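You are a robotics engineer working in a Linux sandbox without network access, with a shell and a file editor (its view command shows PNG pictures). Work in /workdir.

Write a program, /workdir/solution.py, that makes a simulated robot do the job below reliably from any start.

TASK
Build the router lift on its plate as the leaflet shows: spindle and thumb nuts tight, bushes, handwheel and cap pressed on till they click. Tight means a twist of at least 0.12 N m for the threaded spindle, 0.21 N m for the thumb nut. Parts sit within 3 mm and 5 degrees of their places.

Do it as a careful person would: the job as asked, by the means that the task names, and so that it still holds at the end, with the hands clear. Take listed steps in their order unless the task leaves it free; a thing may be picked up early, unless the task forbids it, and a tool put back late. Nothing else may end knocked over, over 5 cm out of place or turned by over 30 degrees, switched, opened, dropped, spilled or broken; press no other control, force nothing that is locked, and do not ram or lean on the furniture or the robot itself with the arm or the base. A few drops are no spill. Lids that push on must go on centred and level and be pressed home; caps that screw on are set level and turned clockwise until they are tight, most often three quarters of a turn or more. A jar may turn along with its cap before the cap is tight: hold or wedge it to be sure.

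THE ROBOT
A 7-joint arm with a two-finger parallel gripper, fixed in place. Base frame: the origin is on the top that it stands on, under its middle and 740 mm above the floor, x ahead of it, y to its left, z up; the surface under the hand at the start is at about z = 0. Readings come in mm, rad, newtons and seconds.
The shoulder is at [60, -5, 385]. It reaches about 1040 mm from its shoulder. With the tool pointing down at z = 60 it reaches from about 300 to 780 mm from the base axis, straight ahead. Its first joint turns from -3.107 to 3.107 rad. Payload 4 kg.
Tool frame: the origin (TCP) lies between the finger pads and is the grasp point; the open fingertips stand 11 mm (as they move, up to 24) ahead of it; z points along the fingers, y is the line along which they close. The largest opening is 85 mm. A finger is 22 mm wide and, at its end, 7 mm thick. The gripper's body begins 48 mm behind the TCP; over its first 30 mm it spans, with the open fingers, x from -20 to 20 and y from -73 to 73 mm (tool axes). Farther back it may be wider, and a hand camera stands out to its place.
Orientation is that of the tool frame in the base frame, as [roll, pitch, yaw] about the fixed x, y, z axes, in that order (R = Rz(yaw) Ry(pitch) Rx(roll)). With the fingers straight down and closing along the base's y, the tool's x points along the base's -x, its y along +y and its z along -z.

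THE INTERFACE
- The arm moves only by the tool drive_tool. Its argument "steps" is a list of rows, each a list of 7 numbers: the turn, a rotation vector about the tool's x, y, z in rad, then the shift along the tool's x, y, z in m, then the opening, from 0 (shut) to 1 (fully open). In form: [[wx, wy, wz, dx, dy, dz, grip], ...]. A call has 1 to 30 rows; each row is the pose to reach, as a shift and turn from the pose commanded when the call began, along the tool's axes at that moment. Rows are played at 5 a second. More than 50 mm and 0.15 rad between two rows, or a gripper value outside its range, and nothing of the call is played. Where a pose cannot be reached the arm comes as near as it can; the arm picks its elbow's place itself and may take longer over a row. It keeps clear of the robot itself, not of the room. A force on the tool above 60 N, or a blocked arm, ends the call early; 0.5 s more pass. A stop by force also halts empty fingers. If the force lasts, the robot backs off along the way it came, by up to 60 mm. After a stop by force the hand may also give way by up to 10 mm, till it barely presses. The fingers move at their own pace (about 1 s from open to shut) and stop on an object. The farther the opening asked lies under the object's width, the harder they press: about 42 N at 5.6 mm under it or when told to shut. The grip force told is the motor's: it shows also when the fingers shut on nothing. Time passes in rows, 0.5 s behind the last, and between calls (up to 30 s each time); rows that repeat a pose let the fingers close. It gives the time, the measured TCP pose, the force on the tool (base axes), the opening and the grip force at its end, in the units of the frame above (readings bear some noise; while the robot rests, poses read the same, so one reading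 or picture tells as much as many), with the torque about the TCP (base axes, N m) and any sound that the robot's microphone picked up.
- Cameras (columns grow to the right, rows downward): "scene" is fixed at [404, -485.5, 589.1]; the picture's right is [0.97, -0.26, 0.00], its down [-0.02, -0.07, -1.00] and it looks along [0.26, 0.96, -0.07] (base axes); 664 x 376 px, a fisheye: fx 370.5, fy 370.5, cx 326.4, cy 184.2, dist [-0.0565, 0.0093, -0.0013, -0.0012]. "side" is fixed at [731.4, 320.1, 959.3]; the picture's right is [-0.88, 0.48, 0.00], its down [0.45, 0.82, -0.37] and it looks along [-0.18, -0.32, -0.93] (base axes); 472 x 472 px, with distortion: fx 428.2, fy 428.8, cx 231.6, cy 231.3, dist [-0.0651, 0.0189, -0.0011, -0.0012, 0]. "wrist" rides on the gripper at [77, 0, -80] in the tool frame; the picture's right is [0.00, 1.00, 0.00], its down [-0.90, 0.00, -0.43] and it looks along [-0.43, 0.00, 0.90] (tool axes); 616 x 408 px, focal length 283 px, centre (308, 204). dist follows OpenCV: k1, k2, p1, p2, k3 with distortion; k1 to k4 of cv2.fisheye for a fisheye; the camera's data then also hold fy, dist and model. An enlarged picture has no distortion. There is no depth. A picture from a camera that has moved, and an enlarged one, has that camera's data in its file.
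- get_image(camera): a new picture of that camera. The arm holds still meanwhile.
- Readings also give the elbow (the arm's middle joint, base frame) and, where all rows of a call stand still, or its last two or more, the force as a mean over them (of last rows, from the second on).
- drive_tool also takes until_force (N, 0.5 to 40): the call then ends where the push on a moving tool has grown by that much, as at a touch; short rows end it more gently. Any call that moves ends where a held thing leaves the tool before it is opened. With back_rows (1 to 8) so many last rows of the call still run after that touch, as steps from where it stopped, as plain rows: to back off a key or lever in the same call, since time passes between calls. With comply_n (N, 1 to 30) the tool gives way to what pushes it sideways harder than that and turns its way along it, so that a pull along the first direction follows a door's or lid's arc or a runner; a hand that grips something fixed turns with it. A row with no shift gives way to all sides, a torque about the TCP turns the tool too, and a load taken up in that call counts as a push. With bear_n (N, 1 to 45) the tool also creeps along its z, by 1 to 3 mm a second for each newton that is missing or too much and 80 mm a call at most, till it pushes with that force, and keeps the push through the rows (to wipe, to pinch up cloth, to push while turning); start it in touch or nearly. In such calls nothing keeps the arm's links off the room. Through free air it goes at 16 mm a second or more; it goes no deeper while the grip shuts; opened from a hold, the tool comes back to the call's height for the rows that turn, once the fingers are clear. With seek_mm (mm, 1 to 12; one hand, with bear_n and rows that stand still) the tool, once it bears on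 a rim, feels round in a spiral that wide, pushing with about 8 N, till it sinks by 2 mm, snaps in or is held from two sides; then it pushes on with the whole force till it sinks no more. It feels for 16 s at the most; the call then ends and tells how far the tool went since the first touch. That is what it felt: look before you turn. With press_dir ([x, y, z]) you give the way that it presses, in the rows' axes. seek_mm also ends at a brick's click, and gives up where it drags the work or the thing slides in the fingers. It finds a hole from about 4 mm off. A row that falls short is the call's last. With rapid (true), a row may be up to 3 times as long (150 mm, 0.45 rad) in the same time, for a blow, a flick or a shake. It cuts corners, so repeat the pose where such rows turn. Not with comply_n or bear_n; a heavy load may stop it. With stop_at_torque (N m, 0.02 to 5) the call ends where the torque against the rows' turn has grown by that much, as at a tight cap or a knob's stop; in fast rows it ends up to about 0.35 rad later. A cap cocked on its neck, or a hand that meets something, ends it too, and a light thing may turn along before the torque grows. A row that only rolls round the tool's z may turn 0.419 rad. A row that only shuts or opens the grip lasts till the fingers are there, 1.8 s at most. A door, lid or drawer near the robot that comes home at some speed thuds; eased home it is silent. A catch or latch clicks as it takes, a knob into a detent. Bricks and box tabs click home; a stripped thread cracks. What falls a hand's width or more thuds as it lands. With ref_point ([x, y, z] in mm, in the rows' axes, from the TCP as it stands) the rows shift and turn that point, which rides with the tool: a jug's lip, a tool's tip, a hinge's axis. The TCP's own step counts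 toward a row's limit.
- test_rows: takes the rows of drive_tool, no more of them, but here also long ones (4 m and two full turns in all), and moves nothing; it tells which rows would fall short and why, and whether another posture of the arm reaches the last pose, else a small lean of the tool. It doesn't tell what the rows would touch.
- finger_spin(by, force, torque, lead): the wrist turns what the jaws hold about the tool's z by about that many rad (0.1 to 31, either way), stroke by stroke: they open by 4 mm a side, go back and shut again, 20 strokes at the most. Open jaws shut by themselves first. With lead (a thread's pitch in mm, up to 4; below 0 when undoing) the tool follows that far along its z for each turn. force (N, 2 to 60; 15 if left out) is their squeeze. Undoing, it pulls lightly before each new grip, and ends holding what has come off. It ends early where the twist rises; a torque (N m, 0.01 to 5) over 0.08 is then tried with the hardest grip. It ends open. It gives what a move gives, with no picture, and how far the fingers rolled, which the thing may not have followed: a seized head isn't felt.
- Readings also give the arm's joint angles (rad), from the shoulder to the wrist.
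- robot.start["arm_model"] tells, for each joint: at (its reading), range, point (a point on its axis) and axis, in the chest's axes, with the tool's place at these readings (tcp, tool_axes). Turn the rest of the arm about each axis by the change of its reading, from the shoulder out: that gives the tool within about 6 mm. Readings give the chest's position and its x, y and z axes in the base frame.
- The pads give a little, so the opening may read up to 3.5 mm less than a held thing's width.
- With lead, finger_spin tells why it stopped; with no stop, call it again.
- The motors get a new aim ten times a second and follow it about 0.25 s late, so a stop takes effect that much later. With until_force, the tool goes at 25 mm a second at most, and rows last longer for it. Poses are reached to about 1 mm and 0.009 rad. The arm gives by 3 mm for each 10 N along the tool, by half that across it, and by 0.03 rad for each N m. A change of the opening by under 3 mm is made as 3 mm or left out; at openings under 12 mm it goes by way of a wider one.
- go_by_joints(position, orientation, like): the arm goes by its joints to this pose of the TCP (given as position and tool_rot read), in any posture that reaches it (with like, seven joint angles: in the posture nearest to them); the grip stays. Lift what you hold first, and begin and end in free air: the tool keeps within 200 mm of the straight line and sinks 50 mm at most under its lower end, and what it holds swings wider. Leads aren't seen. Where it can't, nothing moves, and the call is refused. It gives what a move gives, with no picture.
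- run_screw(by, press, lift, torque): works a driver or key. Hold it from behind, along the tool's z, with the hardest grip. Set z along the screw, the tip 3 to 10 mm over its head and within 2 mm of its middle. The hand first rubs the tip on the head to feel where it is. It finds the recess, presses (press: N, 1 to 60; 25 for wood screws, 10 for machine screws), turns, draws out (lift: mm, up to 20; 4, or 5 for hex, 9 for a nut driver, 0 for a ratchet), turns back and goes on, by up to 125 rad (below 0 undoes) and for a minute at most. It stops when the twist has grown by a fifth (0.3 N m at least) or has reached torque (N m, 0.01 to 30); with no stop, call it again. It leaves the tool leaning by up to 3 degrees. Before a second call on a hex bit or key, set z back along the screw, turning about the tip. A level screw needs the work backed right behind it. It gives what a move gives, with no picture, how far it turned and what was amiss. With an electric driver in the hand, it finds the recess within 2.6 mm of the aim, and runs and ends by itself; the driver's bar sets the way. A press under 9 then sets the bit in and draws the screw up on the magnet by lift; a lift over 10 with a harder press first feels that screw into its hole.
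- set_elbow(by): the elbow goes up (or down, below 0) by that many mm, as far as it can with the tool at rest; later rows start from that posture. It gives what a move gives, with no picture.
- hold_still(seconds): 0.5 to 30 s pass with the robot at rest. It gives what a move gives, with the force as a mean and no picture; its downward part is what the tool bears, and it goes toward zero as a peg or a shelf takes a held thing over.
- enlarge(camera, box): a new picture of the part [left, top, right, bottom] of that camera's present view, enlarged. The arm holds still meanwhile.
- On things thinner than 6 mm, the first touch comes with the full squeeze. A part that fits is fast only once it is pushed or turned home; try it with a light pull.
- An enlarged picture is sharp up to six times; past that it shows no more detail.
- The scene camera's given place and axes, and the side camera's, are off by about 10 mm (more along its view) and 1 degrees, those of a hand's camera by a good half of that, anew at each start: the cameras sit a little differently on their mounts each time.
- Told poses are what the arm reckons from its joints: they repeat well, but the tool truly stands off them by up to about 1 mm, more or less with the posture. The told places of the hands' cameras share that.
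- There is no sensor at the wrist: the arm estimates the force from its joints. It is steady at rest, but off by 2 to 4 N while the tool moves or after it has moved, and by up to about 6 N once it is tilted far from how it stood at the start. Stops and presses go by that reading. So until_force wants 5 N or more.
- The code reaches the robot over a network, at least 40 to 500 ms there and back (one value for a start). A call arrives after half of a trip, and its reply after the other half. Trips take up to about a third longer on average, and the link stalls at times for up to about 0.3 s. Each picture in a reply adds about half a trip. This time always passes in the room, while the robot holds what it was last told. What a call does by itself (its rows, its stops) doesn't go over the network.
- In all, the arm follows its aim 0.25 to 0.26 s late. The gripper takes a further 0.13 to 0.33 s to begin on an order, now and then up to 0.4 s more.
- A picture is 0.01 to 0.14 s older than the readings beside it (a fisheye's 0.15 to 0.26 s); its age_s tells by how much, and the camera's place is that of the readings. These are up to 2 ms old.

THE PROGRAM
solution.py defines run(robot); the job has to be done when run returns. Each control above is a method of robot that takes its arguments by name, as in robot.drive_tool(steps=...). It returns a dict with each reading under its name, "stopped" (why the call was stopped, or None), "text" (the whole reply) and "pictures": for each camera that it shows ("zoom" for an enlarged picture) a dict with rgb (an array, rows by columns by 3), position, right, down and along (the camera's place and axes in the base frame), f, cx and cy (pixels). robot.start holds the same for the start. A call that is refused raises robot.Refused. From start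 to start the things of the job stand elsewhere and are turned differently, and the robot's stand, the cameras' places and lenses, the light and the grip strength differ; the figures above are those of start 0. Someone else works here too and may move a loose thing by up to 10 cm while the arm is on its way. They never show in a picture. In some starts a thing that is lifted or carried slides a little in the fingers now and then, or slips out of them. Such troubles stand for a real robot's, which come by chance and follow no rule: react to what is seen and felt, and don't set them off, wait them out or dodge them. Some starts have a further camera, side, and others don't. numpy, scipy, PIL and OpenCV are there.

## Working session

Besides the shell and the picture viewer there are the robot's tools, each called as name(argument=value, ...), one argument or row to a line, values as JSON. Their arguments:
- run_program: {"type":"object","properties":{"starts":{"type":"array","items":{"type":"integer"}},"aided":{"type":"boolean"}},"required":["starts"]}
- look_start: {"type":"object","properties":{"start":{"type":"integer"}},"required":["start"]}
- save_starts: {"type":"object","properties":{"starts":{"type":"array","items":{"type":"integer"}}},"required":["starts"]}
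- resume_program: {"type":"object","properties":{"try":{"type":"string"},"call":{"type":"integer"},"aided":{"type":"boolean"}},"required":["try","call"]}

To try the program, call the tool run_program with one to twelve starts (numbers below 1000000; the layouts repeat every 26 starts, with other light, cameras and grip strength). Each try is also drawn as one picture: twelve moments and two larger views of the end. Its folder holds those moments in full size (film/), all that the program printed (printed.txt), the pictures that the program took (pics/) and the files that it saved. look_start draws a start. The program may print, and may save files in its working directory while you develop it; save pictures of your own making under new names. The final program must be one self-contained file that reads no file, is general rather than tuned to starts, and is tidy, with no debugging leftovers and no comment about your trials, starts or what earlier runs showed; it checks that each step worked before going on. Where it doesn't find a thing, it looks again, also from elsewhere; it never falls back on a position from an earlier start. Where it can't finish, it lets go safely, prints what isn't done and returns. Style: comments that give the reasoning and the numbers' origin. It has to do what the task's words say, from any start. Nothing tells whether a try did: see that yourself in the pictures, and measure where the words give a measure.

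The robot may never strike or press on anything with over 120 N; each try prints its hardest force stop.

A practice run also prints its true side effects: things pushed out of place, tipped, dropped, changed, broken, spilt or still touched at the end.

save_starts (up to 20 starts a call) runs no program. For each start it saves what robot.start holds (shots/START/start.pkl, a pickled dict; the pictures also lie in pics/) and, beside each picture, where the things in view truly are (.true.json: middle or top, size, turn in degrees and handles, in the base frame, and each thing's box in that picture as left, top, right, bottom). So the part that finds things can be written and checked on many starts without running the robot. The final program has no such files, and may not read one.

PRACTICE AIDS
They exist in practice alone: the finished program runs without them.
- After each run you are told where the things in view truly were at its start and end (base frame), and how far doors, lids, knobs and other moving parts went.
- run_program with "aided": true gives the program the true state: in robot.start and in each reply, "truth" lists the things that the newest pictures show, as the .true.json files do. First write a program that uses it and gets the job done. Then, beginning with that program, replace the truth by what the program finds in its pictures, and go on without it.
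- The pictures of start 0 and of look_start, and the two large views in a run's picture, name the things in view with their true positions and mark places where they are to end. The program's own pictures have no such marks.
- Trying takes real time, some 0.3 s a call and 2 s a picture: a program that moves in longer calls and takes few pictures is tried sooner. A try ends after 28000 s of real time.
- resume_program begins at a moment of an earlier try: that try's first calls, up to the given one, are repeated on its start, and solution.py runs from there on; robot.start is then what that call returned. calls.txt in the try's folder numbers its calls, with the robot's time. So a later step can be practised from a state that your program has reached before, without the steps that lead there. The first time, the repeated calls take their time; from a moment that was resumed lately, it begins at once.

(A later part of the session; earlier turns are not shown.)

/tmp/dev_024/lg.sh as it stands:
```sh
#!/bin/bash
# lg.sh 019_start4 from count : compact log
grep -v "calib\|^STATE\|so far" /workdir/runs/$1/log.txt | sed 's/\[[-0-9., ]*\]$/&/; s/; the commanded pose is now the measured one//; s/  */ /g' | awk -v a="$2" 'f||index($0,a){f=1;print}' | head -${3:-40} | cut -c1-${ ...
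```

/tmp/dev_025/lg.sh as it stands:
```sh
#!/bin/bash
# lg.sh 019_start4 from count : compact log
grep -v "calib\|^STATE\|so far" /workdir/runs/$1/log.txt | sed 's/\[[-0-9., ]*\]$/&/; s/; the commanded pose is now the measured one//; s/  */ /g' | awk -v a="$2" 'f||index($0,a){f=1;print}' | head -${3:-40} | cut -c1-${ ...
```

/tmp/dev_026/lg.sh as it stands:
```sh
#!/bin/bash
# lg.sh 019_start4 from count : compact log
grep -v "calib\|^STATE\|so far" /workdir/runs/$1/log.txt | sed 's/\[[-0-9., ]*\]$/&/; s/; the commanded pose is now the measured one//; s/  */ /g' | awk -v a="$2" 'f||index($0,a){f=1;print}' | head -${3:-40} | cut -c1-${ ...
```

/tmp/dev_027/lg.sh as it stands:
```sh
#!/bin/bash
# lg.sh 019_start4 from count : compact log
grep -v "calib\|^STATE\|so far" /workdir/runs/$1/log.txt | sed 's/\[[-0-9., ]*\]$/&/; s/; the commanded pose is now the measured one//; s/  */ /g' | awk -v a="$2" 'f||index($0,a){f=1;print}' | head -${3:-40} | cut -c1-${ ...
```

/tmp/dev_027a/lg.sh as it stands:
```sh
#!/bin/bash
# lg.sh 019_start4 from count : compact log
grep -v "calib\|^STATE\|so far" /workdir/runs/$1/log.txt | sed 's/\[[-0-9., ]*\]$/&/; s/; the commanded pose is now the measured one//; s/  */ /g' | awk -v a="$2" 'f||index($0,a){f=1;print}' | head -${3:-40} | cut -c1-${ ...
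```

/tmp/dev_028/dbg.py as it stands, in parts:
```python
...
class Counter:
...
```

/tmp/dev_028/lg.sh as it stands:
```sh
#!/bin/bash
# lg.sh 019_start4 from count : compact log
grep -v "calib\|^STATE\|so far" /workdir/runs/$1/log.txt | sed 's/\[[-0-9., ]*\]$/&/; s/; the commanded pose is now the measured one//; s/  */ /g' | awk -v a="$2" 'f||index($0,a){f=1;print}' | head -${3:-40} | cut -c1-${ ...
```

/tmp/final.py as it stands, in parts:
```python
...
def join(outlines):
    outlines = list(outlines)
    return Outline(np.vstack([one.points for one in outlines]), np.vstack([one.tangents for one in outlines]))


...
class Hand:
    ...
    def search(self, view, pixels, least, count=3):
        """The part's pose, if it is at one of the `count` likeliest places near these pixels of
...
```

```bash
cd /workdir/dev; ./lg.sh 029_start138 "STEP 8" 70 150; ./lg.sh 029_start140 "STEP 8" 50 150
```

```text
STEP 8 threaded spindle call 219 t 412.9 real 642 carry
[101] c225 leaflet
[102] c227 sight threaded spindle 0.969 [-0.432 1.352 0.008]
[103] c227 grasps 42 42 49.375
[104] c227 plan 49.375 14.0 -1.8 -0.0 67.0
[105] c231 sight threaded spindle 0.883 [-0.07 0.045 0.448]
[106] c234 gripped 11.0 41.5 -0.0 67.0 -1.8
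 <236 drive_tool> heard: thud [0.176, 0.26, 0.155, 1.922, -0.047, 0.962, 0.688] [427.0, 19.5, 301.9]
TROUBLE forced carry drop at [131. 29. 283.]
[107] c241 sight threaded spindle 0.229 [-0.24 0.021 -0. ]
[108] c246 search 6 [59.03 57.998 57.869]
[109] c252 above [0.296 0. 0. 0.4 0.59 0.342 0.399 0.381 0.392 0.399 0.296 0.565 0.579]
[110] c252 beside 0.59 [45.699 45.321 25.515] 1.236
[111] c256 above [0. 0.383 0. 0.427 0.455 0.506 0.376 0.48 0.44 0.448 0. 0.462 0.403]
[112] c256 beside 0.506 [18.53 45.06 32.042] 1.569
[113] c260 above [0. 0.326 0. 0.355 0. 0.281 0.33 0. 0.364 0.596 0. 0.591 0.5 ]
[114] c260 beside 0.591 [54.229 31.818 30.383] 1.851
[115] c260 search 1 [59.03 52.671 51.994]
[116] c264 above [0. 0.407 0.244 0.336 0.343 0. 0.39 0.44 0.307 0.396 0.407 0.37 0.568]
[117] c264 beside 0.568 [42.82 45.808 13.857] 1.438
[118] c264 search 1 [24.188 22.279 12.644]
[119] c268 above [0.45 0.231 0.447 0.384 0. 0. 0. 0.326 0.341 0. 0.384 0.614 0.517]
[120] c268 beside 0.614 [264.126 40.013 105.306] 3.097
[121] c268 search 1 [57.998 54.419 48.472]
[122] c272 above [0.37 0.35 0.429 0.38 0.43 0. 0.317 0. 0.414 0.36 0.394 0.545 0.383]
[123] c272 beside 0.545 [43.655 45.856 7.146] 1.441
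[124] c272 search 1 [41.71 40.031 39.081]
[125] c278 above [0.562 0.295 0.524 0. 0. 0.394 0.425 0.543 0.479 0.584 0.686 0.51 0. ]
[126] c278 beside 0.686 [53.475 29.419 48.948] 1.246
[127] c278 grasps 68 0 -13.867
[128] c281 drag True -4.207 30 0.984 0.6 [-2.1 0.7 2.3]
[129] c282 dragged [-30.447 -6.365 -18.607] [1.2 1.3 0.8]
[130] c290 above [0.253 0.508 0.48 0.48 0.262 0.374 0.444 0.349 0.406 0.617 0. ]
[131] c290 beside 0.617 [45.592 46.653 35.259] 1.165
[132] c295 search 7 [63.538 58.886 58.296]
[133] c299 above [0. 0. 0.595 0.788 0.735 0.602 0.665 0.774 0.527 0.748 0.779 0.562 0.526]
[134] c299 beside 0.788 [-11.275 45.209 16.073] 1.553
[135] c303 above [0. 0. 0. 0. 0.479 0.445 0. 0. 0. 0. 0.416 0.578 0.57 ]
[136] c303 beside 0.578 [52.29 30.59 7.954] 1.55
[137] c307 above [0. 0.269 0.323 0.442 0.56 0.439 0.359 0.421 0.428 0.571 0.442 0.438 0.467]
[138] c307 beside 0.571 [11.306 45.259 30.942] 1.57
[139] c307 search 1 [57.061 55.584 51.139]
[140] c311 above [0. 0.452 0.267 0. 0. 0. 0.414 0. 0. 0. 0.299 0.471 0.552]
[141] c311 beside 0.552 [42.843 45.62 14.084] 1.422
[142] c311 search 1 [53.975 50.784 50.759]
[143] c315 above [0. 0.372 0.454 0. 0.452 0. 0.592 0.434 0. 0.44 0.297 0.397 0.502]
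[144] c315 beside 0.592 [44.717 45.152 21.697] 1.249
[145] c315 search 1 [23.524 20.688 17.338]
[146] c319 above [0.217 0.338 0. 0. 0. 0. 0. 0.304 0.294 0. 0. 0.613 0.488]
[147] c319 beside 0.613 [264.793 40.068 102.542] 3.104
[148] c319 search 1 [48.695 45.208 44.281]
[149] c323 above [0. 0.378 0. 0. 0.448 0. 0. 0.286 0. 0.394 0. 0.561 0.521]
[150] c323 beside 0.561 [54.664 31.347 24.875] 1.827
[151] c327 sight threaded spindle 0.271 [-0.103 0.639 -0. ]
[152] c329 sight threaded spindle 0.406 [ 0.617 -1.151 0.001]
[153] c334 search 7 [86.367 85.523 85.477]
[154] c338 above [0.351 0.387 0.38 0.385 0.378 0.366 0.364 0.398 0.367 0.392 0.394 0.362 0.383]
[155] c338 beside 0.398 [252.527 70.713 -1.831] 1.548
[156] c342 above [0.718 0.691 0.679 0.744 0.698 0.729 0.717 0.41 0.564 0.491 0.747 0.66 0.645]
[157] c342 beside 0.747 [-20.855 41.354 88.348] 1.65
[158] c346 above [0.284 0.529 0.648 0.705 0.522 0.544 0.517 0.525 0.527 0.549 0.686 0.419 0.436]
[159] c346 beside 0.705 [272.9 71.634 17.047] 1.565
[160] c353 search 7 [101.761 100.114 99.533]
[161] c359 above [0.382 0.365 0.364 0. 0.342 0. 0.36 0.395 0.395 0.381 0. 0.39 0. ]
[162] c359 beside 0.395 [259.29 70.406 -1.732] 1.529
[163] c363 above [0.501 0.272 0.468 0.674 0.435 0.456 0.803 0.369 0.239 0.439 0.668 0.688 0.653]
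[164] c363 beside 0.803 [-31.302 42.421 90.777] 1.546
[165] c367 above [0.464 0.224 0.402 0.393 0.617 0.306 0.324 0.604 0.409 0.424 0.628 0.492 0.582]
[166] c367 beside 0.628 [-30.907 40.783 84.597] 1.651
[167] c372 search 7 [94.033 86.405 85.059]
STEP 8 threaded spindle call 231 t 498.2 real 847 carry
[107] c237 leaflet
[108] c239 sight threaded spindle 0.979 [-0.281 0.742 -0. ]
[109] c239 grasps 42 42 49.375
[110] c239 plan 49.375 14.0 -1.801 -0.0 67.0
[111] c243 sight threaded spindle 0.887 [ 0.086 -0.014 0.121]
[112] c246 gripped 11.0 50.5 -0.0 67.0 -1.801
TROUBLE forced carry drop at [ -1. 20. 213.]
[113] c254 sight threaded spindle 0.208 [0.152 1.198 0.004]
[114] c259 search 3 [21.611 20.139 15.405]
[115] c263 above [0.236 0.462 0.314 0.349 0. 0. 0. 0. 0.489 0. 0.349 0.442 0.436]
[116] c263 beside 0.489 [270.979 28.563 29.416] 1.85
[117] c267 above [0.644 0. 0.639 0.543 0.337 0.642 0. 0.33 0.461 0.64 0.356 0.577 0.529]
[118] c267 beside 0.644 [260.224 28.687 21.179] 1.596
[119] c267 search 1 [9.96 8.495 6.829]
[120] c267 search 1 [21.611 20.139 14.774]
[121] c271 above [0.234 0.402 0.227 0. 0. 0. 0. 0. 0.367 0. 0. 0.665 0.442]
[122] c271 beside 0.665 [262.419 40.081 97.115] 3.078
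[123] c271 search 1 [13.773 13.61 11.515]
[124] c275 above [0.353 0.347 0.234 0. 0. 0. 0.54 0.698 0.365 0. 0. 0.594 0.422]
[125] c275 beside 0.698 [259.905 28.247 26.439] 1.517
[126] c277 sight threaded spindle 0.25 [-0.204 0.324 0.002]
[127] c279 sight threaded spindle 0.375 [ 0.648 -1.043 0. ]
[128] c284 search 7 [67.567 63.975 63.253]
[129] c288 above [0.361 0.306 0.28 0.341 0.294 0.379 0.206 0.328 0.463]
[130] c288 beside 0.463 [ 14.716 -96.098 91.904] 2.028
[131] c292 above [0.376 0. 0.241 0.398 0.48 0.495 0.426 0.388 0.541 0.487 0.411 0.454 0.401]
[132] c292 beside 0.541 [249.09 70.161 -7.109] 1.642
[133] c296 above [0.312 0.322 0.274 0.265 0.317 0.272 0.372 0.279 0.279 0.19 0.355 0.402 0.445]
[134] c296 beside 0.445 [ -11.49 -100.332 80.477] 1.305
[135] c303 search 7 [75.299 68.911 67.701]
[136] c307 above [0.275 0.27 0.281 0.318 0.334 0.335 0.231 0.199 0.32 ]
[137] c307 beside 0.32 [ -76.931 -101.086 57.833] 0.716
[138] c311 above [0.244 0.201 0.415 0.457 0.306 0.383 0.248 0.272 0.29 0.424 0.262 0.484 0.414]
[139] c311 beside 0.484 [ -34.857 -102.471 65.575] 0.768
[140] c315 above [0.276 0.314 0.268 0.296 0.443 0.45 0.401 0.404 0.406 0.367 0. 0.522 0.405]
[141] c315 beside 0.45 [193.612 70.569 -4.824] 1.557
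[142] c320 search 7 [74.7 74.673 72.268]
[143] c324 above [0.233 0.222 0.226 0.251 0.225 0.197 0.259 0.277 0.317]
[144] c324 beside 0.317 [ 70.767 -94.634 52.817] 2.308
[145] c328 above [0.295 0.288 0.252 0.292 0.35 0.346 0.364 0.348 0.369]
[146] c328 beside 0.369 [ 56.669 -102.895 55.829] 0.972
[147] c332 above [0.305 0.383 0.332 0.468 0.344 0.498 0.478 0.323 0.349 0.47 0.309 0. 0. ]
[148] c332 beside 0.498 [ 10.337 38.413 164.62 ] 1.358
FAILED 8 threaded spindle it is nowhere to be seen
[149] c334 end
```

```bash
cd /workdir/dev; cat show.py | head -40; python3 show.py 0.8 029s138:108,126,132,153 029s140:114,128
```

```text
import sys,glob,pickle,cv2,numpy as np
from mont import mont
def load(run):
    r=run.split('s'); return pickle.load(open(glob.glob(f'/workdir/runs/{r[0]}_start{r[1] if len(r)>1 else "*"}/log.pkl')[0],'rb'))
def img(l,over=True,g=0.75):
    im=cv2.imdecode(l['jpg'],1); im=(255*(im/255.)**g).astype(np.uint8)
    if over and l['px'] is not None:
        for x,y in l['px']:
            if abs(x)<5000 and abs(y)<5000: cv2.circle(im,(int(x*16),int(y*16)),14,(0,255,0),-1,cv2.LINE_AA,4)
    return im
if __name__=='__main__':
    # show.py scale[n] run:list ...
    sc=float(sys.argv[1].rstrip('n')); ims=[];names=[]
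    for arg in sys.argv[2:]:
        run,sel=arg.split(':'); L=load(run); ks=[]
        for a in sel.split(','):
            if a[0].isdigit():
                b=a.split('-'); ks+=list(range(int(b[0]),int(b[-1])+1))
            else: ks+=[k for k,l in enumerate(L) if a in l['tag']]
        for k in ks:
            if k<len(L) and 'jpg' in L[k]: ims.append(img(L[k],'n' not in sys.argv[1])); names.append(f"{run} {k} {L[k]['tag']}")
    mont(ims,min(len(ims),int(1850/(616*sc))),'/workdir/tmp/m.png',sc,names)
```

View /workdir/tmp/m.png

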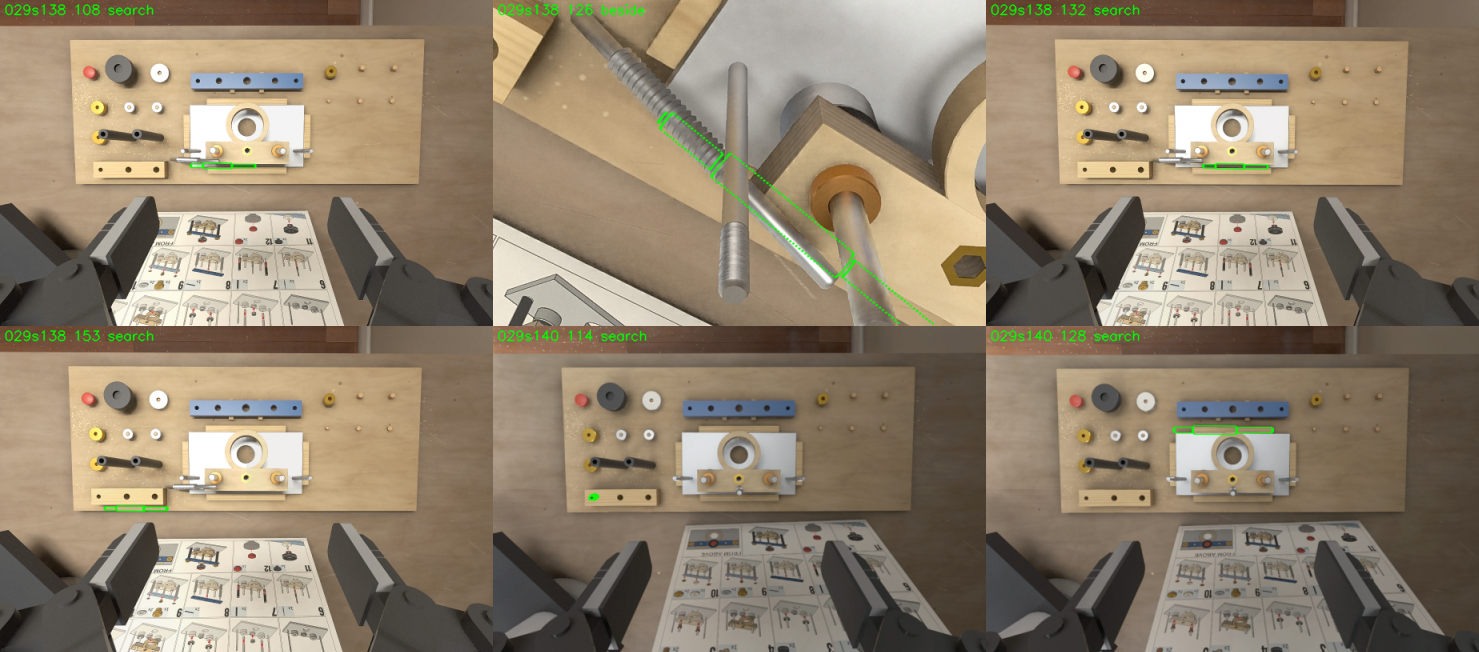

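```bash
cd /workdir/dev; for s in 133 134 135; do echo "=== $s"; grep -A 22 -m1 " felt " ../runs/029_start$s/log.txt | cut -c1-150 | grep -v "above\|beside\|search"; done
```

```text
=== 133
[132] c317 felt 0.328 11.2 [ 1.4 -1.5  4.6]
[133] c319 held threaded spindle [0.406 0.31  0.368] [ 0.005  0.038 -0.146] [ 0.008  0.005 -0.   ] 11.2
TROUBLE it doesn't show in the fingers
[143] c351 grasps 76 56 25.094
[144] c351 plan 17.875 14.0 -3.099 0.634 11.361
[145] c357 sight threaded spindle 0.243 [ 0.037 -0.041  0.116]
[146] c360 gripped 11.2 43.6 0.634 11.361 -3.099
=== 134
[148] c355 felt 0.398 11.2 [0.6 0.5 1.9]
[149] c357 held threaded spindle [0.411 0.295 0.443] [-5.264  0.118  0.297] [ 0.012 -0.174  0.   ] 11.2
[150] c358 sight carriage 0.708 [ 0.256 -0.173 -0.165]
[151] c360 entry True 57.205 [ 0.602 -0.307] [ 0.  -2.3  1.3]
   <361 drive_tool> the tool went since the first touch: [7.4, 6.6, -74.3] [0.227, 1.009, 0.089, 1.283, 0.119, 1.154, 0.555] [563.1, 38.1, 110.4]
   <361 drive_tool> stopped in row 2: it sank and bears again, or is held from two sides; the commanded pose is now the measured one [0.227, 1.009, 0.
[152] c361 seek 57.205 -18.409 [12.908 14.733] [ 2.4 -1.9  0.6]
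TROUBLE it is no longer in the fingers
[162] c396 grasps 76 52 30.125
[163] c396 plan 17.875 14.0 3.1 0.95 12.454
[164] c400 sight threaded spindle 0.287 [0.023 0.248 0.49 ]
[165] c403 gripped 11.2 37.6 0.95 12.454 -3.184
[166] c408 felt 0.546 11.2 [ 0.5 -2.1  0.1]
[167] c410 held threaded spindle [0.439 0.295 0.378] [-0.123 -0.154  0.009] [0.017 0.001 0.   ] 11.2
=== 135
[162] c387 felt -0.805 11.2 [-1.7  0.2 -0.6]
[163] c389 held threaded spindle [0.35  0.5   0.496] [ 4.564 -1.385  0.694] [ 0.003 -0.047  0.   ] 11.2
[164] c390 sight carriage 0.957 [ 0.514 -0.624 -0.132]
[165] c392 entry False 52.727 [-0.147  0.127] [-0.2 -0.4 -2. ]
[166] c393 down False 31.917 [0.2 0.2 0.3]
[167] c397 sight threaded spindle 0.875 [-0.554 -0.143  0.02 ]
   <400 finger_spin> fingers rolled: 17.104 [0.454, 0.922, 0.942, 1.738, -0.888, 0.96, -2.908] [541.8, -53.1, 145.0]
   <400 finger_spin> strokes: 6 [0.454, 0.922, 0.942, 1.738, -0.888, 0.96, -2.908] [541.8, -53.1, 145.0]
[168] c400 spun None 145.0 17.104
   <401 finger_spin> fingers rolled: 7.854 [0.11, 0.759, 0.339, 1.723, -0.339, 0.716, -0.897] [541.0, -53.9, 141.2]
   <401 finger_spin> strokes: 5 [0.11, 0.759, 0.339, 1.723, -0.339, 0.716, -0.897] [541.0, -53.9, 141.2]
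   <401 finger_spin> stopped: the twist at the wrist rose to the torque asked for [0.11, 0.759, 0.339, 1.723, -0.339, 0.716, -0.897] [541.0, -53.9, 14
[169] c401 spun the twist at the wrist rose to the torque asked for 141.2 7.854
[170] c406 seated threaded spindle 0.818 [ 0.511 -0.075  0.192]
STEP 9 pillar tube call 406 t 1193.3 real 2133 
[171] c411 leaflet
[172] c413 sight pillar tube 0.977 [ 0.555 -1.975 -0.011]
[173] c413 grasps 42 42 38.344
[174] c413 plan 17.359 14.0 -2.079 -0.0 22.0
[175] c415 sight pillar tube 0.945 [-0.043  0.012 -0.079]
[176] c418 gripped 17.3 48.8 -0.0 22.0 -2.079
[177] c421 held pillar tube [0.823 0.684 0.672] [-0.387 -0.119  0.364] [-0.     0.004  0.   ] 17.3
[178] c422 sight stud 0.842 [0.588 0.536 0.009]
```

```bash
cd /workdir/dev; grep -n "STEP" ../runs/029_start130/log.txt | cut -c1-80; sed -n '/STEP 2 /,/STEP 6 /p' ../runs/029_start130/log.txt | cut -c1-130 | grep -v "above\|search" | head -120
```

```text
12:STEP 0 thrust bearing call 22 t 39.2 real 0 
24:STEP 1 guide rod call 47 t 89.2 real 73 
43:STEP 2 guide rod call 83 t 158.8 real 163 
207:STEP 3 rubber buffer call 436 t 1416.2 real 2084 
219:STEP 4 rubber buffer call 459 t 1462.8 real 2145 
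231:STEP 5 carriage call 482 t 1510.5 real 2209 
242:STEP 6 bush call 504 t 1561.5 real 2276 
257:STEP 7 bush call 532 t 1620.8 real 2405 
272:STEP 8 threaded spindle call 560 t 1682.2 real 2515 ('shank', 20)
293:STEP 9 pillar tube call 599 t 1887.6 real 3041 
305:STEP 10 pillar tube call 625 t 1946.0 real 3138 
317:STEP 11 bridge call 651 t 2004.3 real 3258 
334:STEP 12 brass collar call 690 t 2082.2 real 3380 
346:STEP 13 pillar washer call 713 t 2126.1 real 3470 carry
507:STEP 14 pillar washer call 1062 t 3074.8 real 4486 
519:STEP 15 scale ring call 1085 t 3118.8 real 4570 
531:STEP 16 thumb nut call 1108 t 3163.8 real 4644 
692:STEP 17 thumb nut call 1390 t 4229.2 real 6158 
713:STEP 18 handwheel call 1418 t 4476.2 real 6902 
728:STEP 19 hub cap call 1446 t 4532.0 real 6988 
STEP 2 guide rod call 83 t 158.8 real 163 
[37] c88 leaflet
[38] c90 sight guide rod 1.0 [0.661 0.044 0.014]
[39] c90 grasps 26 26 39.562
[40] c90 plan 10.117 14.0 -1.897 -0.15 21.979
[41] c94 sight guide rod 0.883 [-0.53   0.05  -0.051]
[42] c97 gripped 12.2 42.4 -0.15 21.979 -1.897
   <99 drive_tool> heard: thud [0.108, 0.246, 0.005, 1.957, 0.171, 0.988, 1.22] [406.1, -7.2, 301.1]
   <99 drive_tool> stopped in row 17: the held thing left the tool; the commanded pose is now the measured one [0.108, 0.246, 0.00
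TROUBLE the arm stopped: stopped in row 17: the held thing left the tool; the commanded pose is now the measured one
[43] c103 sight guide rod 0.297 [ 0.48  -0.845 -0.005]
[46] c114 beside 0.904 [ 38.845 132.369 -14.839] 1.571
[48] c118 beside 1.077 [236.467  28.161  17.521] 1.562
[50] c122 beside 0.779 [294.373  67.301  31.932] 1.536
[51] c122 grasps 152 0 -10.617
TROUBLE the hand can't get at it
[54] c132 beside 1.064 [ 38.133 132.289  -3.419] 1.762
[56] c136 beside 1.048 [237.652  28.424  24.539] 1.57
[58] c140 beside 0.976 [ 16.265 136.218 -13.631] 1.567
[59] c140 grasps 152 4 2.121
[60] c140 plan 1.125 7.0 2.982 0.002 10.981
[61] c143 sight guide rod 0.491 [0.088 0.241 0.066]
[62] c146 gripped 0.0 33.5 0.002 10.981 -3.301
TROUBLE the fingers haven't got it by its band
[64] c152 beside 0.98 [ 39.765 134.39  -13.642] 1.571
[67] c161 beside 0.967 [ 39.271 134.136  -4.098] 1.394
[69] c165 beside 1.043 [139.63  129.823 -12.372] 1.566
[71] c169 beside 0.967 [  9.358 139.066 -11.809] 1.57
[72] c169 grasps 154 0 -17.625
TROUBLE the hand can't get at it
[75] c179 beside 0.95 [ 41.203 133.964 -15.261] 1.57
[77] c183 beside 1.018 [134.168 159.703 -15.943] 1.571
[79] c187 beside 0.987 [ 29.021 136.068 -10.552] 1.57
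[80] c187 grasps 152 0 -9.617
[81] c191 drag True -4.903 30 -2.355 0.0 [-0.4  2.2  1.5]
[82] c192 dragged [32.104 -0.579 -5.003] [-1.6 -1.   8.5]
[84] c198 beside 0.972 [ 13.189 114.273 -14.517] 1.529
[87] c207 beside 0.941 [133.191 160.839 -13.587] 1.536
[89] c211 beside 0.983 [ 14.841 114.056 -15.818] 1.532
[91] c215 beside 1.039 [122.841 133.717 -12.717] 1.573
[92] c215 grasps 154 0 -21.344
TROUBLE the hand can't get at it
[94] c220 beside 0.97 [126.82  132.703 -13.295] 1.571
[97] c229 beside 1.01 [131.375 160.961 -12.206] 1.57
[99] c233 beside 0.994 [ 15.048 113.981 -16.044] 1.616
[101] c237 beside 1.001 [124.312 133.224 -13.439] 1.573
[102] c237 grasps 154 0 -21.109
TROUBLE the hand can't get at it
[105] c247 beside 1.062 [140.532 130.297 -17.288] 1.57
[107] c251 beside 0.907 [ 14.851 114.142 -15.788] 1.615
[109] c255 beside 0.905 [126.03  133.212 -12.853] 1.569
[110] c255 grasps 152 0 -17.375
TROUBLE the hand can't get at it
[112] c260 beside 1.062 [138.115 130.855 -14.306] 1.57
[115] c269 beside 1.084 [138.238 130.732 -14.761] 1.569
[117] c273 beside 0.989 [ 15.21  113.754 -16.418] 1.614
[119] c277 beside 0.985 [124.33  133.184 -13.244] 1.573
[120] c277 grasps 154 0 -18.344
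TROUBLE the hand can't get at it
[123] c287 beside 1.06 [129.068 132.321 -12.557] 1.571
[125] c291 beside 0.989 [ 14.687 114.169 -15.849] 1.611
[127] c295 beside 1.003 [127.79  132.629 -13.328] 1.57
[128] c295 grasps 152 0 -20.875
TROUBLE the hand can't get at it
[130] c300 beside 0.85 [132.271 161.052 -14.813] 1.543
[133] c309 beside 1.085 [140.133 130.606 -16.073] 1.57
[135] c313 beside 0.954 [ 14.082 114.125 -15.496] 1.606
[137] c317 beside 0.978 [124.385 133.16  -13.564] 1.571
[138] c317 grasps 152 0 -17.844
TROUBLE the hand can't get at it
[141] c327 beside 1.079 [139.755 130.35  -12.961] 1.568
[143] c331 beside 0.924 [ 13.221 114.133 -13.764] 1.536
[145] c335 beside 1.001 [126.023 132.893 -13.667] 1.573
[146] c335 grasps 154 0 -17.625
TROUBLE the hand can't get at it
[148] c340 beside 0.829 [140.287 130.549 -16.993] 1.569
[151] c349 beside 1.092 [140.223 130.364 -16.145] 1.568
[153] c353 beside 0.958 [ 13.543 114.166 -14.555] 1.531
[155] c357 beside 1.036 [124.322 133.176 -13.703] 1.572
[156] c357 grasps 154 0 -17.625
TROUBLE the hand can't get at it
[159] c367 beside 1.016 [129.994 161.322 -11.728] 1.572
[161] c371 beside 0.974 [ 15.057 114.214 -15.741] 1.608
[163] c375 beside 0.936 [125.874 132.868 -13.119] 1.569
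[164] c375 grasps 154 60 16.375
[165] c375 plan 11.625 14.0 3.098 0.002 14.588
[166] c379 sight guide rod 0.265 [-0.04   0.238  2.825]
[167] c382 gripped 11.5 42.9 0.002 14.588 -3.185
[169] c396 beside 0.628 [  -2.136 -211.91     5.655] 1.547
[172] c407 beside 0.958 [132.552 160.71  -12.05 ] 1.602
[174] c411 beside 1.256 [  -2.233 -216.231    4.454] 1.581
[176] c415 beside 1.071 [124.077 133.371 -12.806] 1.572
[177] c415 grasps 154 134 30.875
[178] c415 plan 16.125 14.0 -3.13 0.95 12.352
[179] c420 sight guide rod 0.627 [ 0.148  0.09  -0.74 ]
[180] c423 gripped 11.5 43.0 0.95 12.352 -3.13
[181] c428 held guide rod [0.761 0.656 0.539] [0.424 0.253 0.15 ] [0.002 0.003 0.   ] 11.5
[182] c429 sight boss 0.941 [-0.101 -0.268  0.247]
[183] c431 entry False 22.821 [-0.298  0.051] [0.  0.1 1. ]
[184] c432 down False 10.853 [-0.8  1.1  6.2]
[185] c436 seated guide rod 0.843 [-0.092 -0.02   0.427]
STEP 3 rubber buffer call 436 t 1416.2 real 2084 
[186] c441 leaflet
[187] c443 sight rubber buffer 0.868 [ 0.152 -0.094  0.137]
[188] c443 grasps 42 42 20.344
[189] c443 plan 15.125 14.0 -2.581 -0.0 7.0
[190] c445 sight rubber buffer 0.902 [-0.057  0.194  0.723]
[191] c448 gripped 40.0 41.9 -0.0 7.0 -2.581
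[192] c451 held rubber buffer [1.001 0.901 0.897] [0.266 0.236 0.141] [ 0.002 -0.002 -0.   ] 40.0
[193] c452 sight guide rod 0.895 [-0.071  0.002 -0.004]
[194] c454 entry False 121.462 [ 0.208 -0.044] [-1.3  0.3  0.9]
[195] c455 down False 60.062 [-1.8  0.7  1.9]
[196] c459 seated rubber buffer 0.752 [0.611 0.182 0.636]
STEP 4 rubber buffer call 459 t 1462.8 real 2145 
[197] c464 leaflet
[198] c466 sight rubber buffer 0.855 [ 0.205 -0.018  0.183]
[199] c466 grasps 34 34 19.859
[200] c466 plan 16.594 14.0 -2.631 0.1 6.987
[201] c468 sight rubber buffer 0.84 [-0.035  0.052  0.202]
[202] c471 gripped 40.0 41.9 0.1 6.987 -2.631
```

```bash
cd /workdir/dev; python3 show.py 0.75 029s130:44,45,46,53,54,61,66,69,86,104,105,159
```

```text
(no output)
```

View /workdir/tmp/m.png

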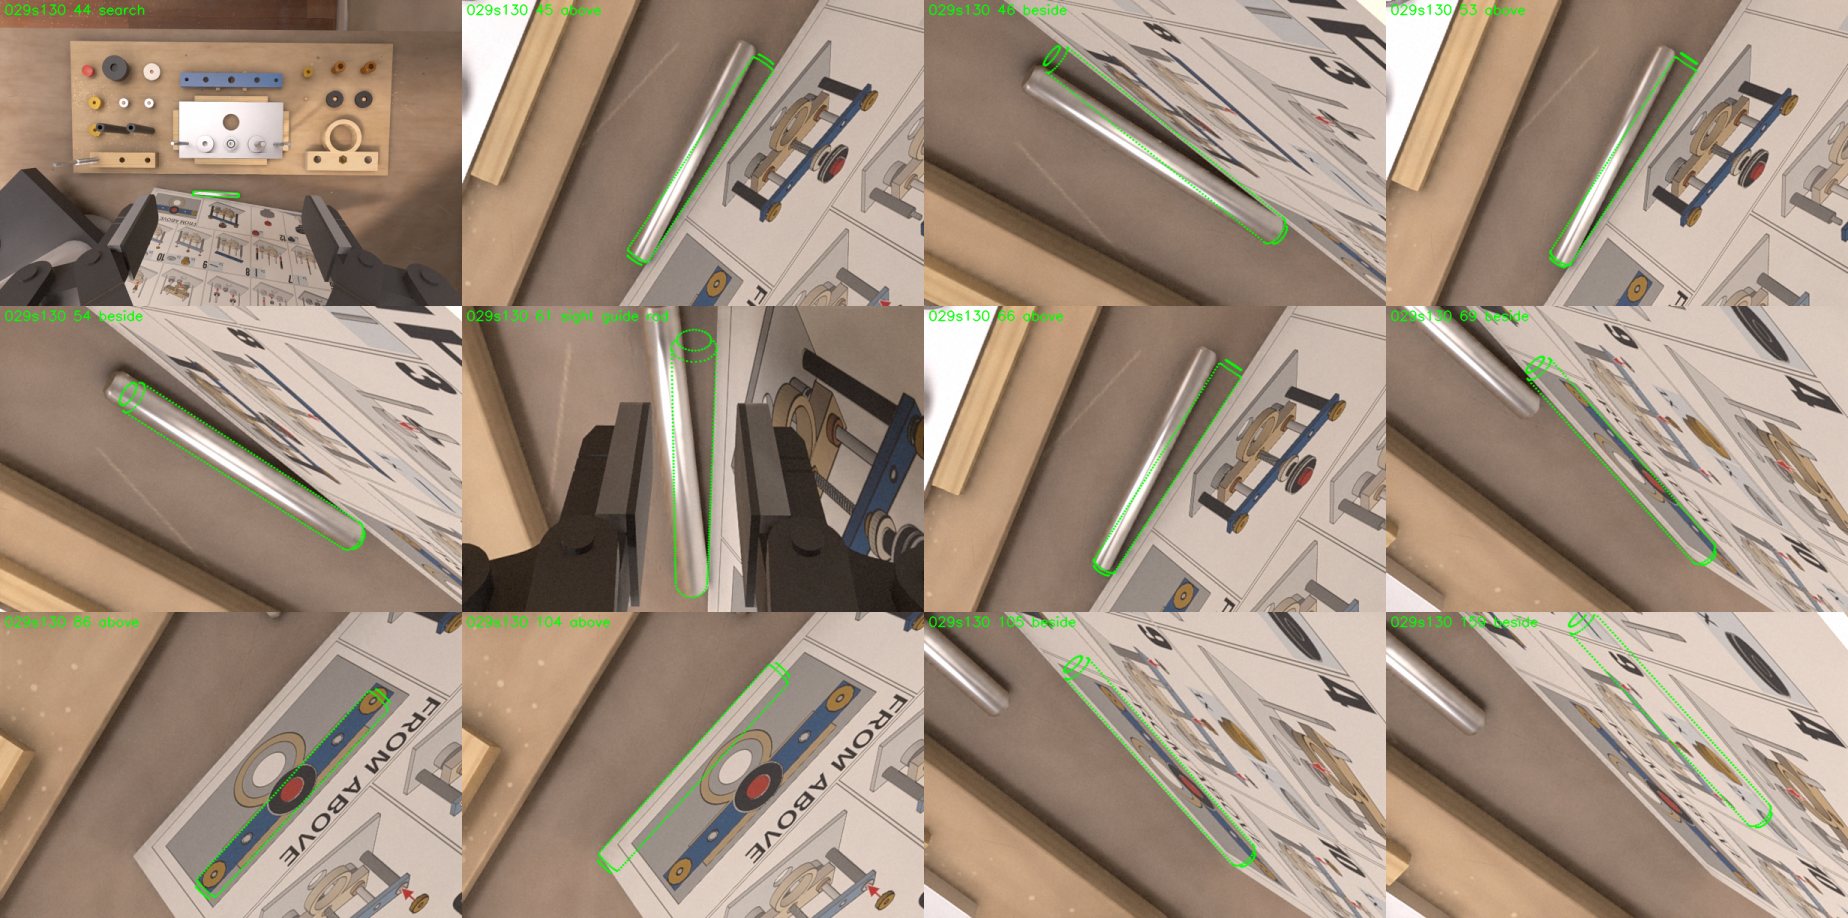

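```bash
cd /workdir/dev; cat > st1.py <<'EOF'
import glob,re,collections
tot=0; slip=0; per=collections.Counter(); rows=[]
for f in sorted(glob.glob('/workdir/runs/02[145679]_start*/log.txt')):
    t=open(f).read(); steps=re.split(r'\nSTEP ',t)[1:]; tot+=1; n=0; out=[]
    for i,s in enumerate(steps):
        k=int(s.split()[0]); name=' '.join(s.split(' call')[0].split()[1:])
        c0=int(re.search(r'call (\d+)',s)[1]); c1=max([int(x) for x in re.findall(r'\] c(\d+)',s)]+[c0])
        d=len(re.findall(r'TROUBLE the arm stopped:.*left the tool',s)); forced='forced' in s
        if d: n+=d; per[name]+=d; out.append(f"{k}{'f' if forced else ''}x{d}:{c1-c0}{'!' if 'FAILED' in s else ''}")
    slip+=n>0
    if n: print(f.split('/')[3],len(steps),out)
print(tot,slip,per)
EOF
python3 st1.py
```

```text
021_start27 20 ['13fx2:94']
021_start29 20 ['17x1:202!']
021_start34 9 ['3x1:35']
024_start32 20 ['0x1:47', '4fx1:55', '7x1:48']
024_start34 9 ['8fx1:302!']
025_start58 20 ['7x3:198', '16x1:36']
025_start63 11 ['10x1:351!']
026_start82 9 ['1x1:34', '7x1:143']
027_start108 20 ['19x1:51']
027_start115 20 ['13fx1:72', '18x1:39']
029_start130 20 ['1x1:36', '2x1:353']
029_start132 20 ['2x1:36']
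029_start136 20 ['11x1:55', '18x1:52', '19x1:151']
029_start139 20 ['4x1:64', '9fx1:119', '12x2:118']
029_start140 9 ['4x1:34']
68 15 Counter({'bush': 5, 'rubber buffer': 4, 'guide rod': 4, 'pillar washer': 3, 'thumb nut': 2, 'pillar tube': 2, 'hub cap': 2, 'handwheel': 2, 'brass collar': 2, 'thrust bearing': 1, 'threaded spindle': 1, 'bridge': 1})
```

```bash
cd /workdir/dev; sed -n '/STEP 13 /,/STEP 14 /p' ../runs/029_start130/log.txt | cut -c1-130 | grep -v "above\|search" | head -60; sed -n '/STEP 16 /,/STEP 17 /p' ../runs/029_start130/log.txt | cut -c1-130 | grep -v "above\|search" | head -40
```

```text
STEP 13 pillar washer call 713 t 2126.1 real 3470 carry
[307] c718 leaflet
[308] c720 sight pillar washer 0.736 [0.446 2.499 0.043]
[309] c720 grasps 42 42 10.117
[310] c720 plan 10.117 14.0 -1.685 -0.0 5.5
[311] c722 sight pillar washer 0.91 [-0.301 -0.051 -0.208]
[312] c725 gripped 21.8 42.6 -0.0 5.5 -1.685
   <727 drive_tool> heard: thud [-0.016, 0.497, 0.103, 1.854, -0.075, 0.799, 0.384] [482.0, -34.8, 224.3]
TROUBLE forced carry drop at [  4. -21. 205.]
[313] c732 sight pillar washer 0.318 [ 0.401  1.04  -0.01 ]
[316] c741 beside 0.567 [  9.403 -50.024  25.477] 0.236
[318] c745 beside 1.132 [ 52.033  25.998 203.28 ] 1.518
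[320] c749 beside 0.96 [-22.531  29.456 137.7  ] 1.519
[323] c753 beside 0.563 [  9.502 -51.018  55.953] 0.615
[325] c755 sight pillar washer 0.385 [-1.046  0.015 -0.002]
[326] c757 sight pillar washer 0.426 [ 0.137 -0.399 -0.026]
[329] c766 beside 0.55 [  9.529 -49.94   24.713] 0.223
[331] c770 beside 0.84 [  0.17   -0.092 147.56 ] 0.182
[333] c774 beside 0.607 [77.535 37.326 21.836] 1.074
[336] c783 beside 0.618 [  9.921 -50.278  11.809] 0.31
[338] c787 beside 1.551 [255.13  -92.173  14.059] 0.015
[340] c791 beside 0.686 [ -0.84   -0.151 143.642] 0.101
[343] c800 beside 0.693 [  0.52   -0.159 141.629] 0.121
[345] c804 beside 0.658 [-38.656 -98.324  80.558] 1.595
[347] c808 beside 1.21 [ 35.026  30.57  190.37 ] 1.54
[348] c808 grasps 80 76 49.375
[349] c808 plan 49.375 14.0 1.562 0.95 21.072
[350] c813 sight pillar washer 0.176 [-0.118  2.271  1.696]
TROUBLE it is no longer where it was seen
[353] c825 beside 0.568 [  9.251 -49.61   56.284] 0.637
[355] c829 beside 1.024 [-9.292 32.752 93.917] 1.53
[357] c833 beside 0.765 [ 24.761  32.268 128.535] 1.541
[360] c837 beside 0.572 [  9.482 -49.881  24.55 ] 0.212
[362] c839 sight pillar washer 0.297 [ 0.229  1.21  -0.002]
[363] c841 sight pillar washer 0.439 [ 0.296 -0.245 -0.04 ]
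[366] c850 beside 0.668 [  9.772 -50.014  12.44 ] 0.055
[368] c854 beside 0.891 [ -0.061  -0.063 147.836] 0.152
[370] c858 beside 0.531 [75.088 36.131 14.741] 1.564
[373] c867 beside 0.468 [  8.66  -53.195  85.829] 0.726
[375] c871 beside 1.551 [255.597 -92.002  13.436] 0.018
[377] c875 beside 0.675 [ -0.793  -0.437 142.252] 0.086
[380] c884 beside 0.734 [  1.065  -0.13  145.814] 0.037
[382] c888 beside 1.161 [ 32.559  29.905 189.58 ] 1.605
[383] c888 grasps 80 76 49.375
[384] c888 plan 49.375 14.0 -1.579 0.792 21.197
[385] c891 sight pillar washer 0.175 [ 0.242  0.487 -3.054]
[386] c894 gripped 0.0 34.3 0.792 21.197 -1.579
TROUBLE the fingers haven't got it by its band
[388] c901 beside 1.038 [ 22.927  34.463 178.047] 1.56
[391] c910 beside 0.374 [  7.939 -47.273  86.376] 0.651
[393] c914 beside 0.759 [-31.694 -92.552 125.385] 1.645
[395] c918 beside 0.69 [ -33.291 -101.22    20.032] 1.621
[398] c922 beside 0.52 [  9.961 -49.91   15.102] 0.107
[401] c926 beside 0.595 [195.015 -92.257  18.17 ] 0.682
[402] c928 sight pillar washer 0.399 [ 0.052  1.444 -0.011]
[403] c930 sight pillar washer 0.426 [-0.053 -0.199 -0.04 ]
[406] c939 beside 0.89 [  0.061   0.142 148.44 ] 0.13
[408] c943 beside 0.6 [  9.497 -50.075  13.282] 0.02
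[410] c947 beside 0.431 [74.285 34.604 35.217] 1.5
[413] c956 beside 0.607 [  9.47  -49.732  24.581] 0.216
STEP 16 thumb nut call 1108 t 3163.8 real 4644 
[483] c1113 leaflet
[484] c1115 sight thumb nut 0.876 [ 0.13   3.747 -0.041]
[485] c1115 grasps 42 42 17.125
[486] c1115 plan 17.125 14.0 -1.578 -0.0 10.0
[487] c1117 sight thumb nut 0.825 [-0.219 -0.031 -0.136]
[488] c1120 gripped 30.1 42.4 -0.0 10.0 -1.578
[489] c1123 held thumb nut [0.909 0.825 0.825] [-0.034  0.229 -0.147] [-0.005 -0.003 -0.   ] 30.1
[490] c1124 sight stud 0.728 [0.479 0.647 0.023]
[491] c1126 entry False 138.466 [ 0.531 -0.315] [-3.   2.3  5.1]
[492] c1127 down False 138.466 [-4.3  2.5  8.8]
   <1128 finger_spin> fingers rolled: 16.406 [0.284, 0.864, 0.942, 1.658, -0.801, 1.04, -2.915] [544.2, -127.6, 183.1]
   <1128 finger_spin> strokes: 6 [0.284, 0.864, 0.942, 1.658, -0.801, 1.04, -2.915] [544.2, -127.6, 183.1]
[493] c1128 spun None 183.1 16.406
   <1129 finger_spin> fingers rolled: 12.566 [0.29, 0.874, 0.958, 1.66, -0.819, 1.047, -2.904] [543.6, -127.4, 180.8]
   <1129 finger_spin> strokes: 5 [0.29, 0.874, 0.958, 1.66, -0.819, 1.047, -2.904] [543.6, -127.4, 180.8]
[494] c1129 spun None 180.8 12.566
   <1130 finger_spin> fingers rolled: 12.566 [0.304, 0.892, 0.97, 1.651, -0.815, 1.054, -2.915] [543.5, -126.8, 177.5]
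   <1130 finger_spin> strokes: 5 [0.304, 0.892, 0.97, 1.651, -0.815, 1.054, -2.915] [543.5, -126.8, 177.5]
[495] c1130 spun None 177.5 12.566
   <1131 finger_spin> fingers rolled: 10.996 [-0.01, 0.733, 0.391, 1.635, -0.333, 0.845, -0.969] [543.9, -127.6, 175.4]
   <1131 finger_spin> strokes: 6 [-0.01, 0.733, 0.391, 1.635, -0.333, 0.845, -0.969] [543.9, -127.6, 175.4]
   <1131 finger_spin> stopped: the twist at the wrist rose to the torque asked for [-0.01, 0.733, 0.391, 1.635, -0.333, 0.845, -0.
[496] c1131 spun the twist at the wrist rose to the torque asked for 175.4 10.996
[497] c1136 seated thumb nut 0.84 [-0.272  0.03  -3.028]
[498] c1138 sight thumb nut 0.742 [-0.111 -0.127 -0.03 ]
[499] c1140 seated thumb nut 0.786 [-0.255  0.087 -2.889]
[500] c1142 seated thumb nut 0.818 [ 0.008  0.339 -3.1  ]
[501] c1144 seated thumb nut 0.761 [-0.245 -0.096 -2.644]
TROUBLE it doesn't sit in its place
[502] c1147 sight thumb nut 0.73 [-0.329  0.059 -0.069]
[503] c1149 seated thumb nut 0.813 [-0.405  0.184 -2.724]
[504] c1151 sight thumb nut 0.736 [ 0.012  0.041 -0.04 ]
[505] c1153 seated thumb nut 0.775 [-0.276 -0.035 -3.031]
[506] c1155 seated thumb nut 0.819 [-0.108  0.099 -3.321]
[507] c1157 seated thumb nut 0.782 [-0.337 -0.105 -2.693]
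TROUBLE it doesn't sit in its place
[510] c1167 beside 1.626 [-105.367    0.041  135.688] 0.013
[513] c1171 beside 1.63 [-105.195    0.135  135.36 ] 0.007
[517] c1175 beside 1.53 [-105.45     0.308  135.86 ] 0.044
```

```bash
cd /workdir/dev; cat ol.py; cat d6.py
```

```text
# offline helpers: load the program's parts
import glob,sys
for f in sorted(glob.glob('/workdir/dev/p[0-9]_*.py')): exec(open(f).read())
exec(open('/workdir/dev/dbg.py').read())
from show import load,img
from mont import mont
def view_of(l):
    v=View.__new__(View); v.rgb=cv2.imdecode(l['jpg'],1); v.tool=l['tool']; v.camera=l['camera']; v.focal=l['focal']; v.centre=l['centre']
    v.tones = blur(np.sqrt(v.rgb.astype(np.float32) + 4), 0.9); v.field, v.grain = edge_field(v.tones); v.news=np.ones(v.rgb.shape[:2],np.float32); return v
def over(l,v,thing,pose,g=0.6):
    l=dict(l); l['px']=v.project(apply(pose,v.outline_of(thing,pose).points)); return img(l,g=g)
PARTS={p.name:p for p in (BEARING,ROD,BUFFER,BUSH,SPINDLE,TUBE,COLLAR,WASHER,SCALE,NUT,WHEEL,CAP,CARRIAGE,BRIDGE,CUP,BOSS,STUD)}
def old_pose(l,part):
    # pose from an old log's outline: the first 48 points are a ring on the top face
    P=l['outline'][0][:48]; c=P.mean(0); n=np.cross(P[0]-c,P[12]-c); n/=np.linalg.norm(n); x=(P[0]-c); x/=np.linalg.norm(x)
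    h=14 if part is CAP else part.height
    return frame(c-n*h,np.c_[x,np.cross(n,x),n])
import ast
def state(run):
    r=run.split('s'); st=[l for l in open(f'/workdir/runs/{r[0]}_start{r[1]}/log.txt') if l.startswith('STATE')][0]
    return tuple(map(np.array,ast.literal_eval(st[6:st.index(' call')])))
exec(open('ol.py').read())
import re,time
def note(*a): pass
class Arm2:
    clicked=False
    def look(s,*a): return s.views.pop(0)
class H(Builder):
    def survey(self,x=0): return None
    def go_above(self,*a): pass
    def go_beside(self,*a): pass
def leaflet_in(v,plate): return plate@shift(0,105,-20)
for r,k,i in (('026s82',8,164),('026s83',2,41),('025s58',7,109),('025s58',7,135),('025s58',7,141),('025s63',10,134),('025s63',10,136),('025s63',10,146),('025s58',7,111),('025s62',6,108),('024s27',17,279),('024s27',17,296),('024s27',17,324),('024s27',6,97),('024s32',7,121),('024s27',18,378),('024s30',7,106),('024s34',7,128),('024s35',6,100),('024s34',8,171)):
    L=load(r); plate,_=state(r); a=Arm2(); b=H(a,plate); b.begin(k); a.views=[view_of(L[i-1]),view_of(L[i])]; t=time.time()
    sh,p,_=b.inspect([L[107]['pose'] if i==109 else L[162]['pose'] if i==164 else L[i]['pose']]); print(r,i,b.part.name,'was',np.round(L[i]['values'][0],2),L[i]['values'][1].round(),round(L[i]['values'][2],2),'now',round(sh,2),apply(inverse(plate),centre_of(b.part,p)).round(),round(tilt_of(p),2),round(time.time()-t))
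```

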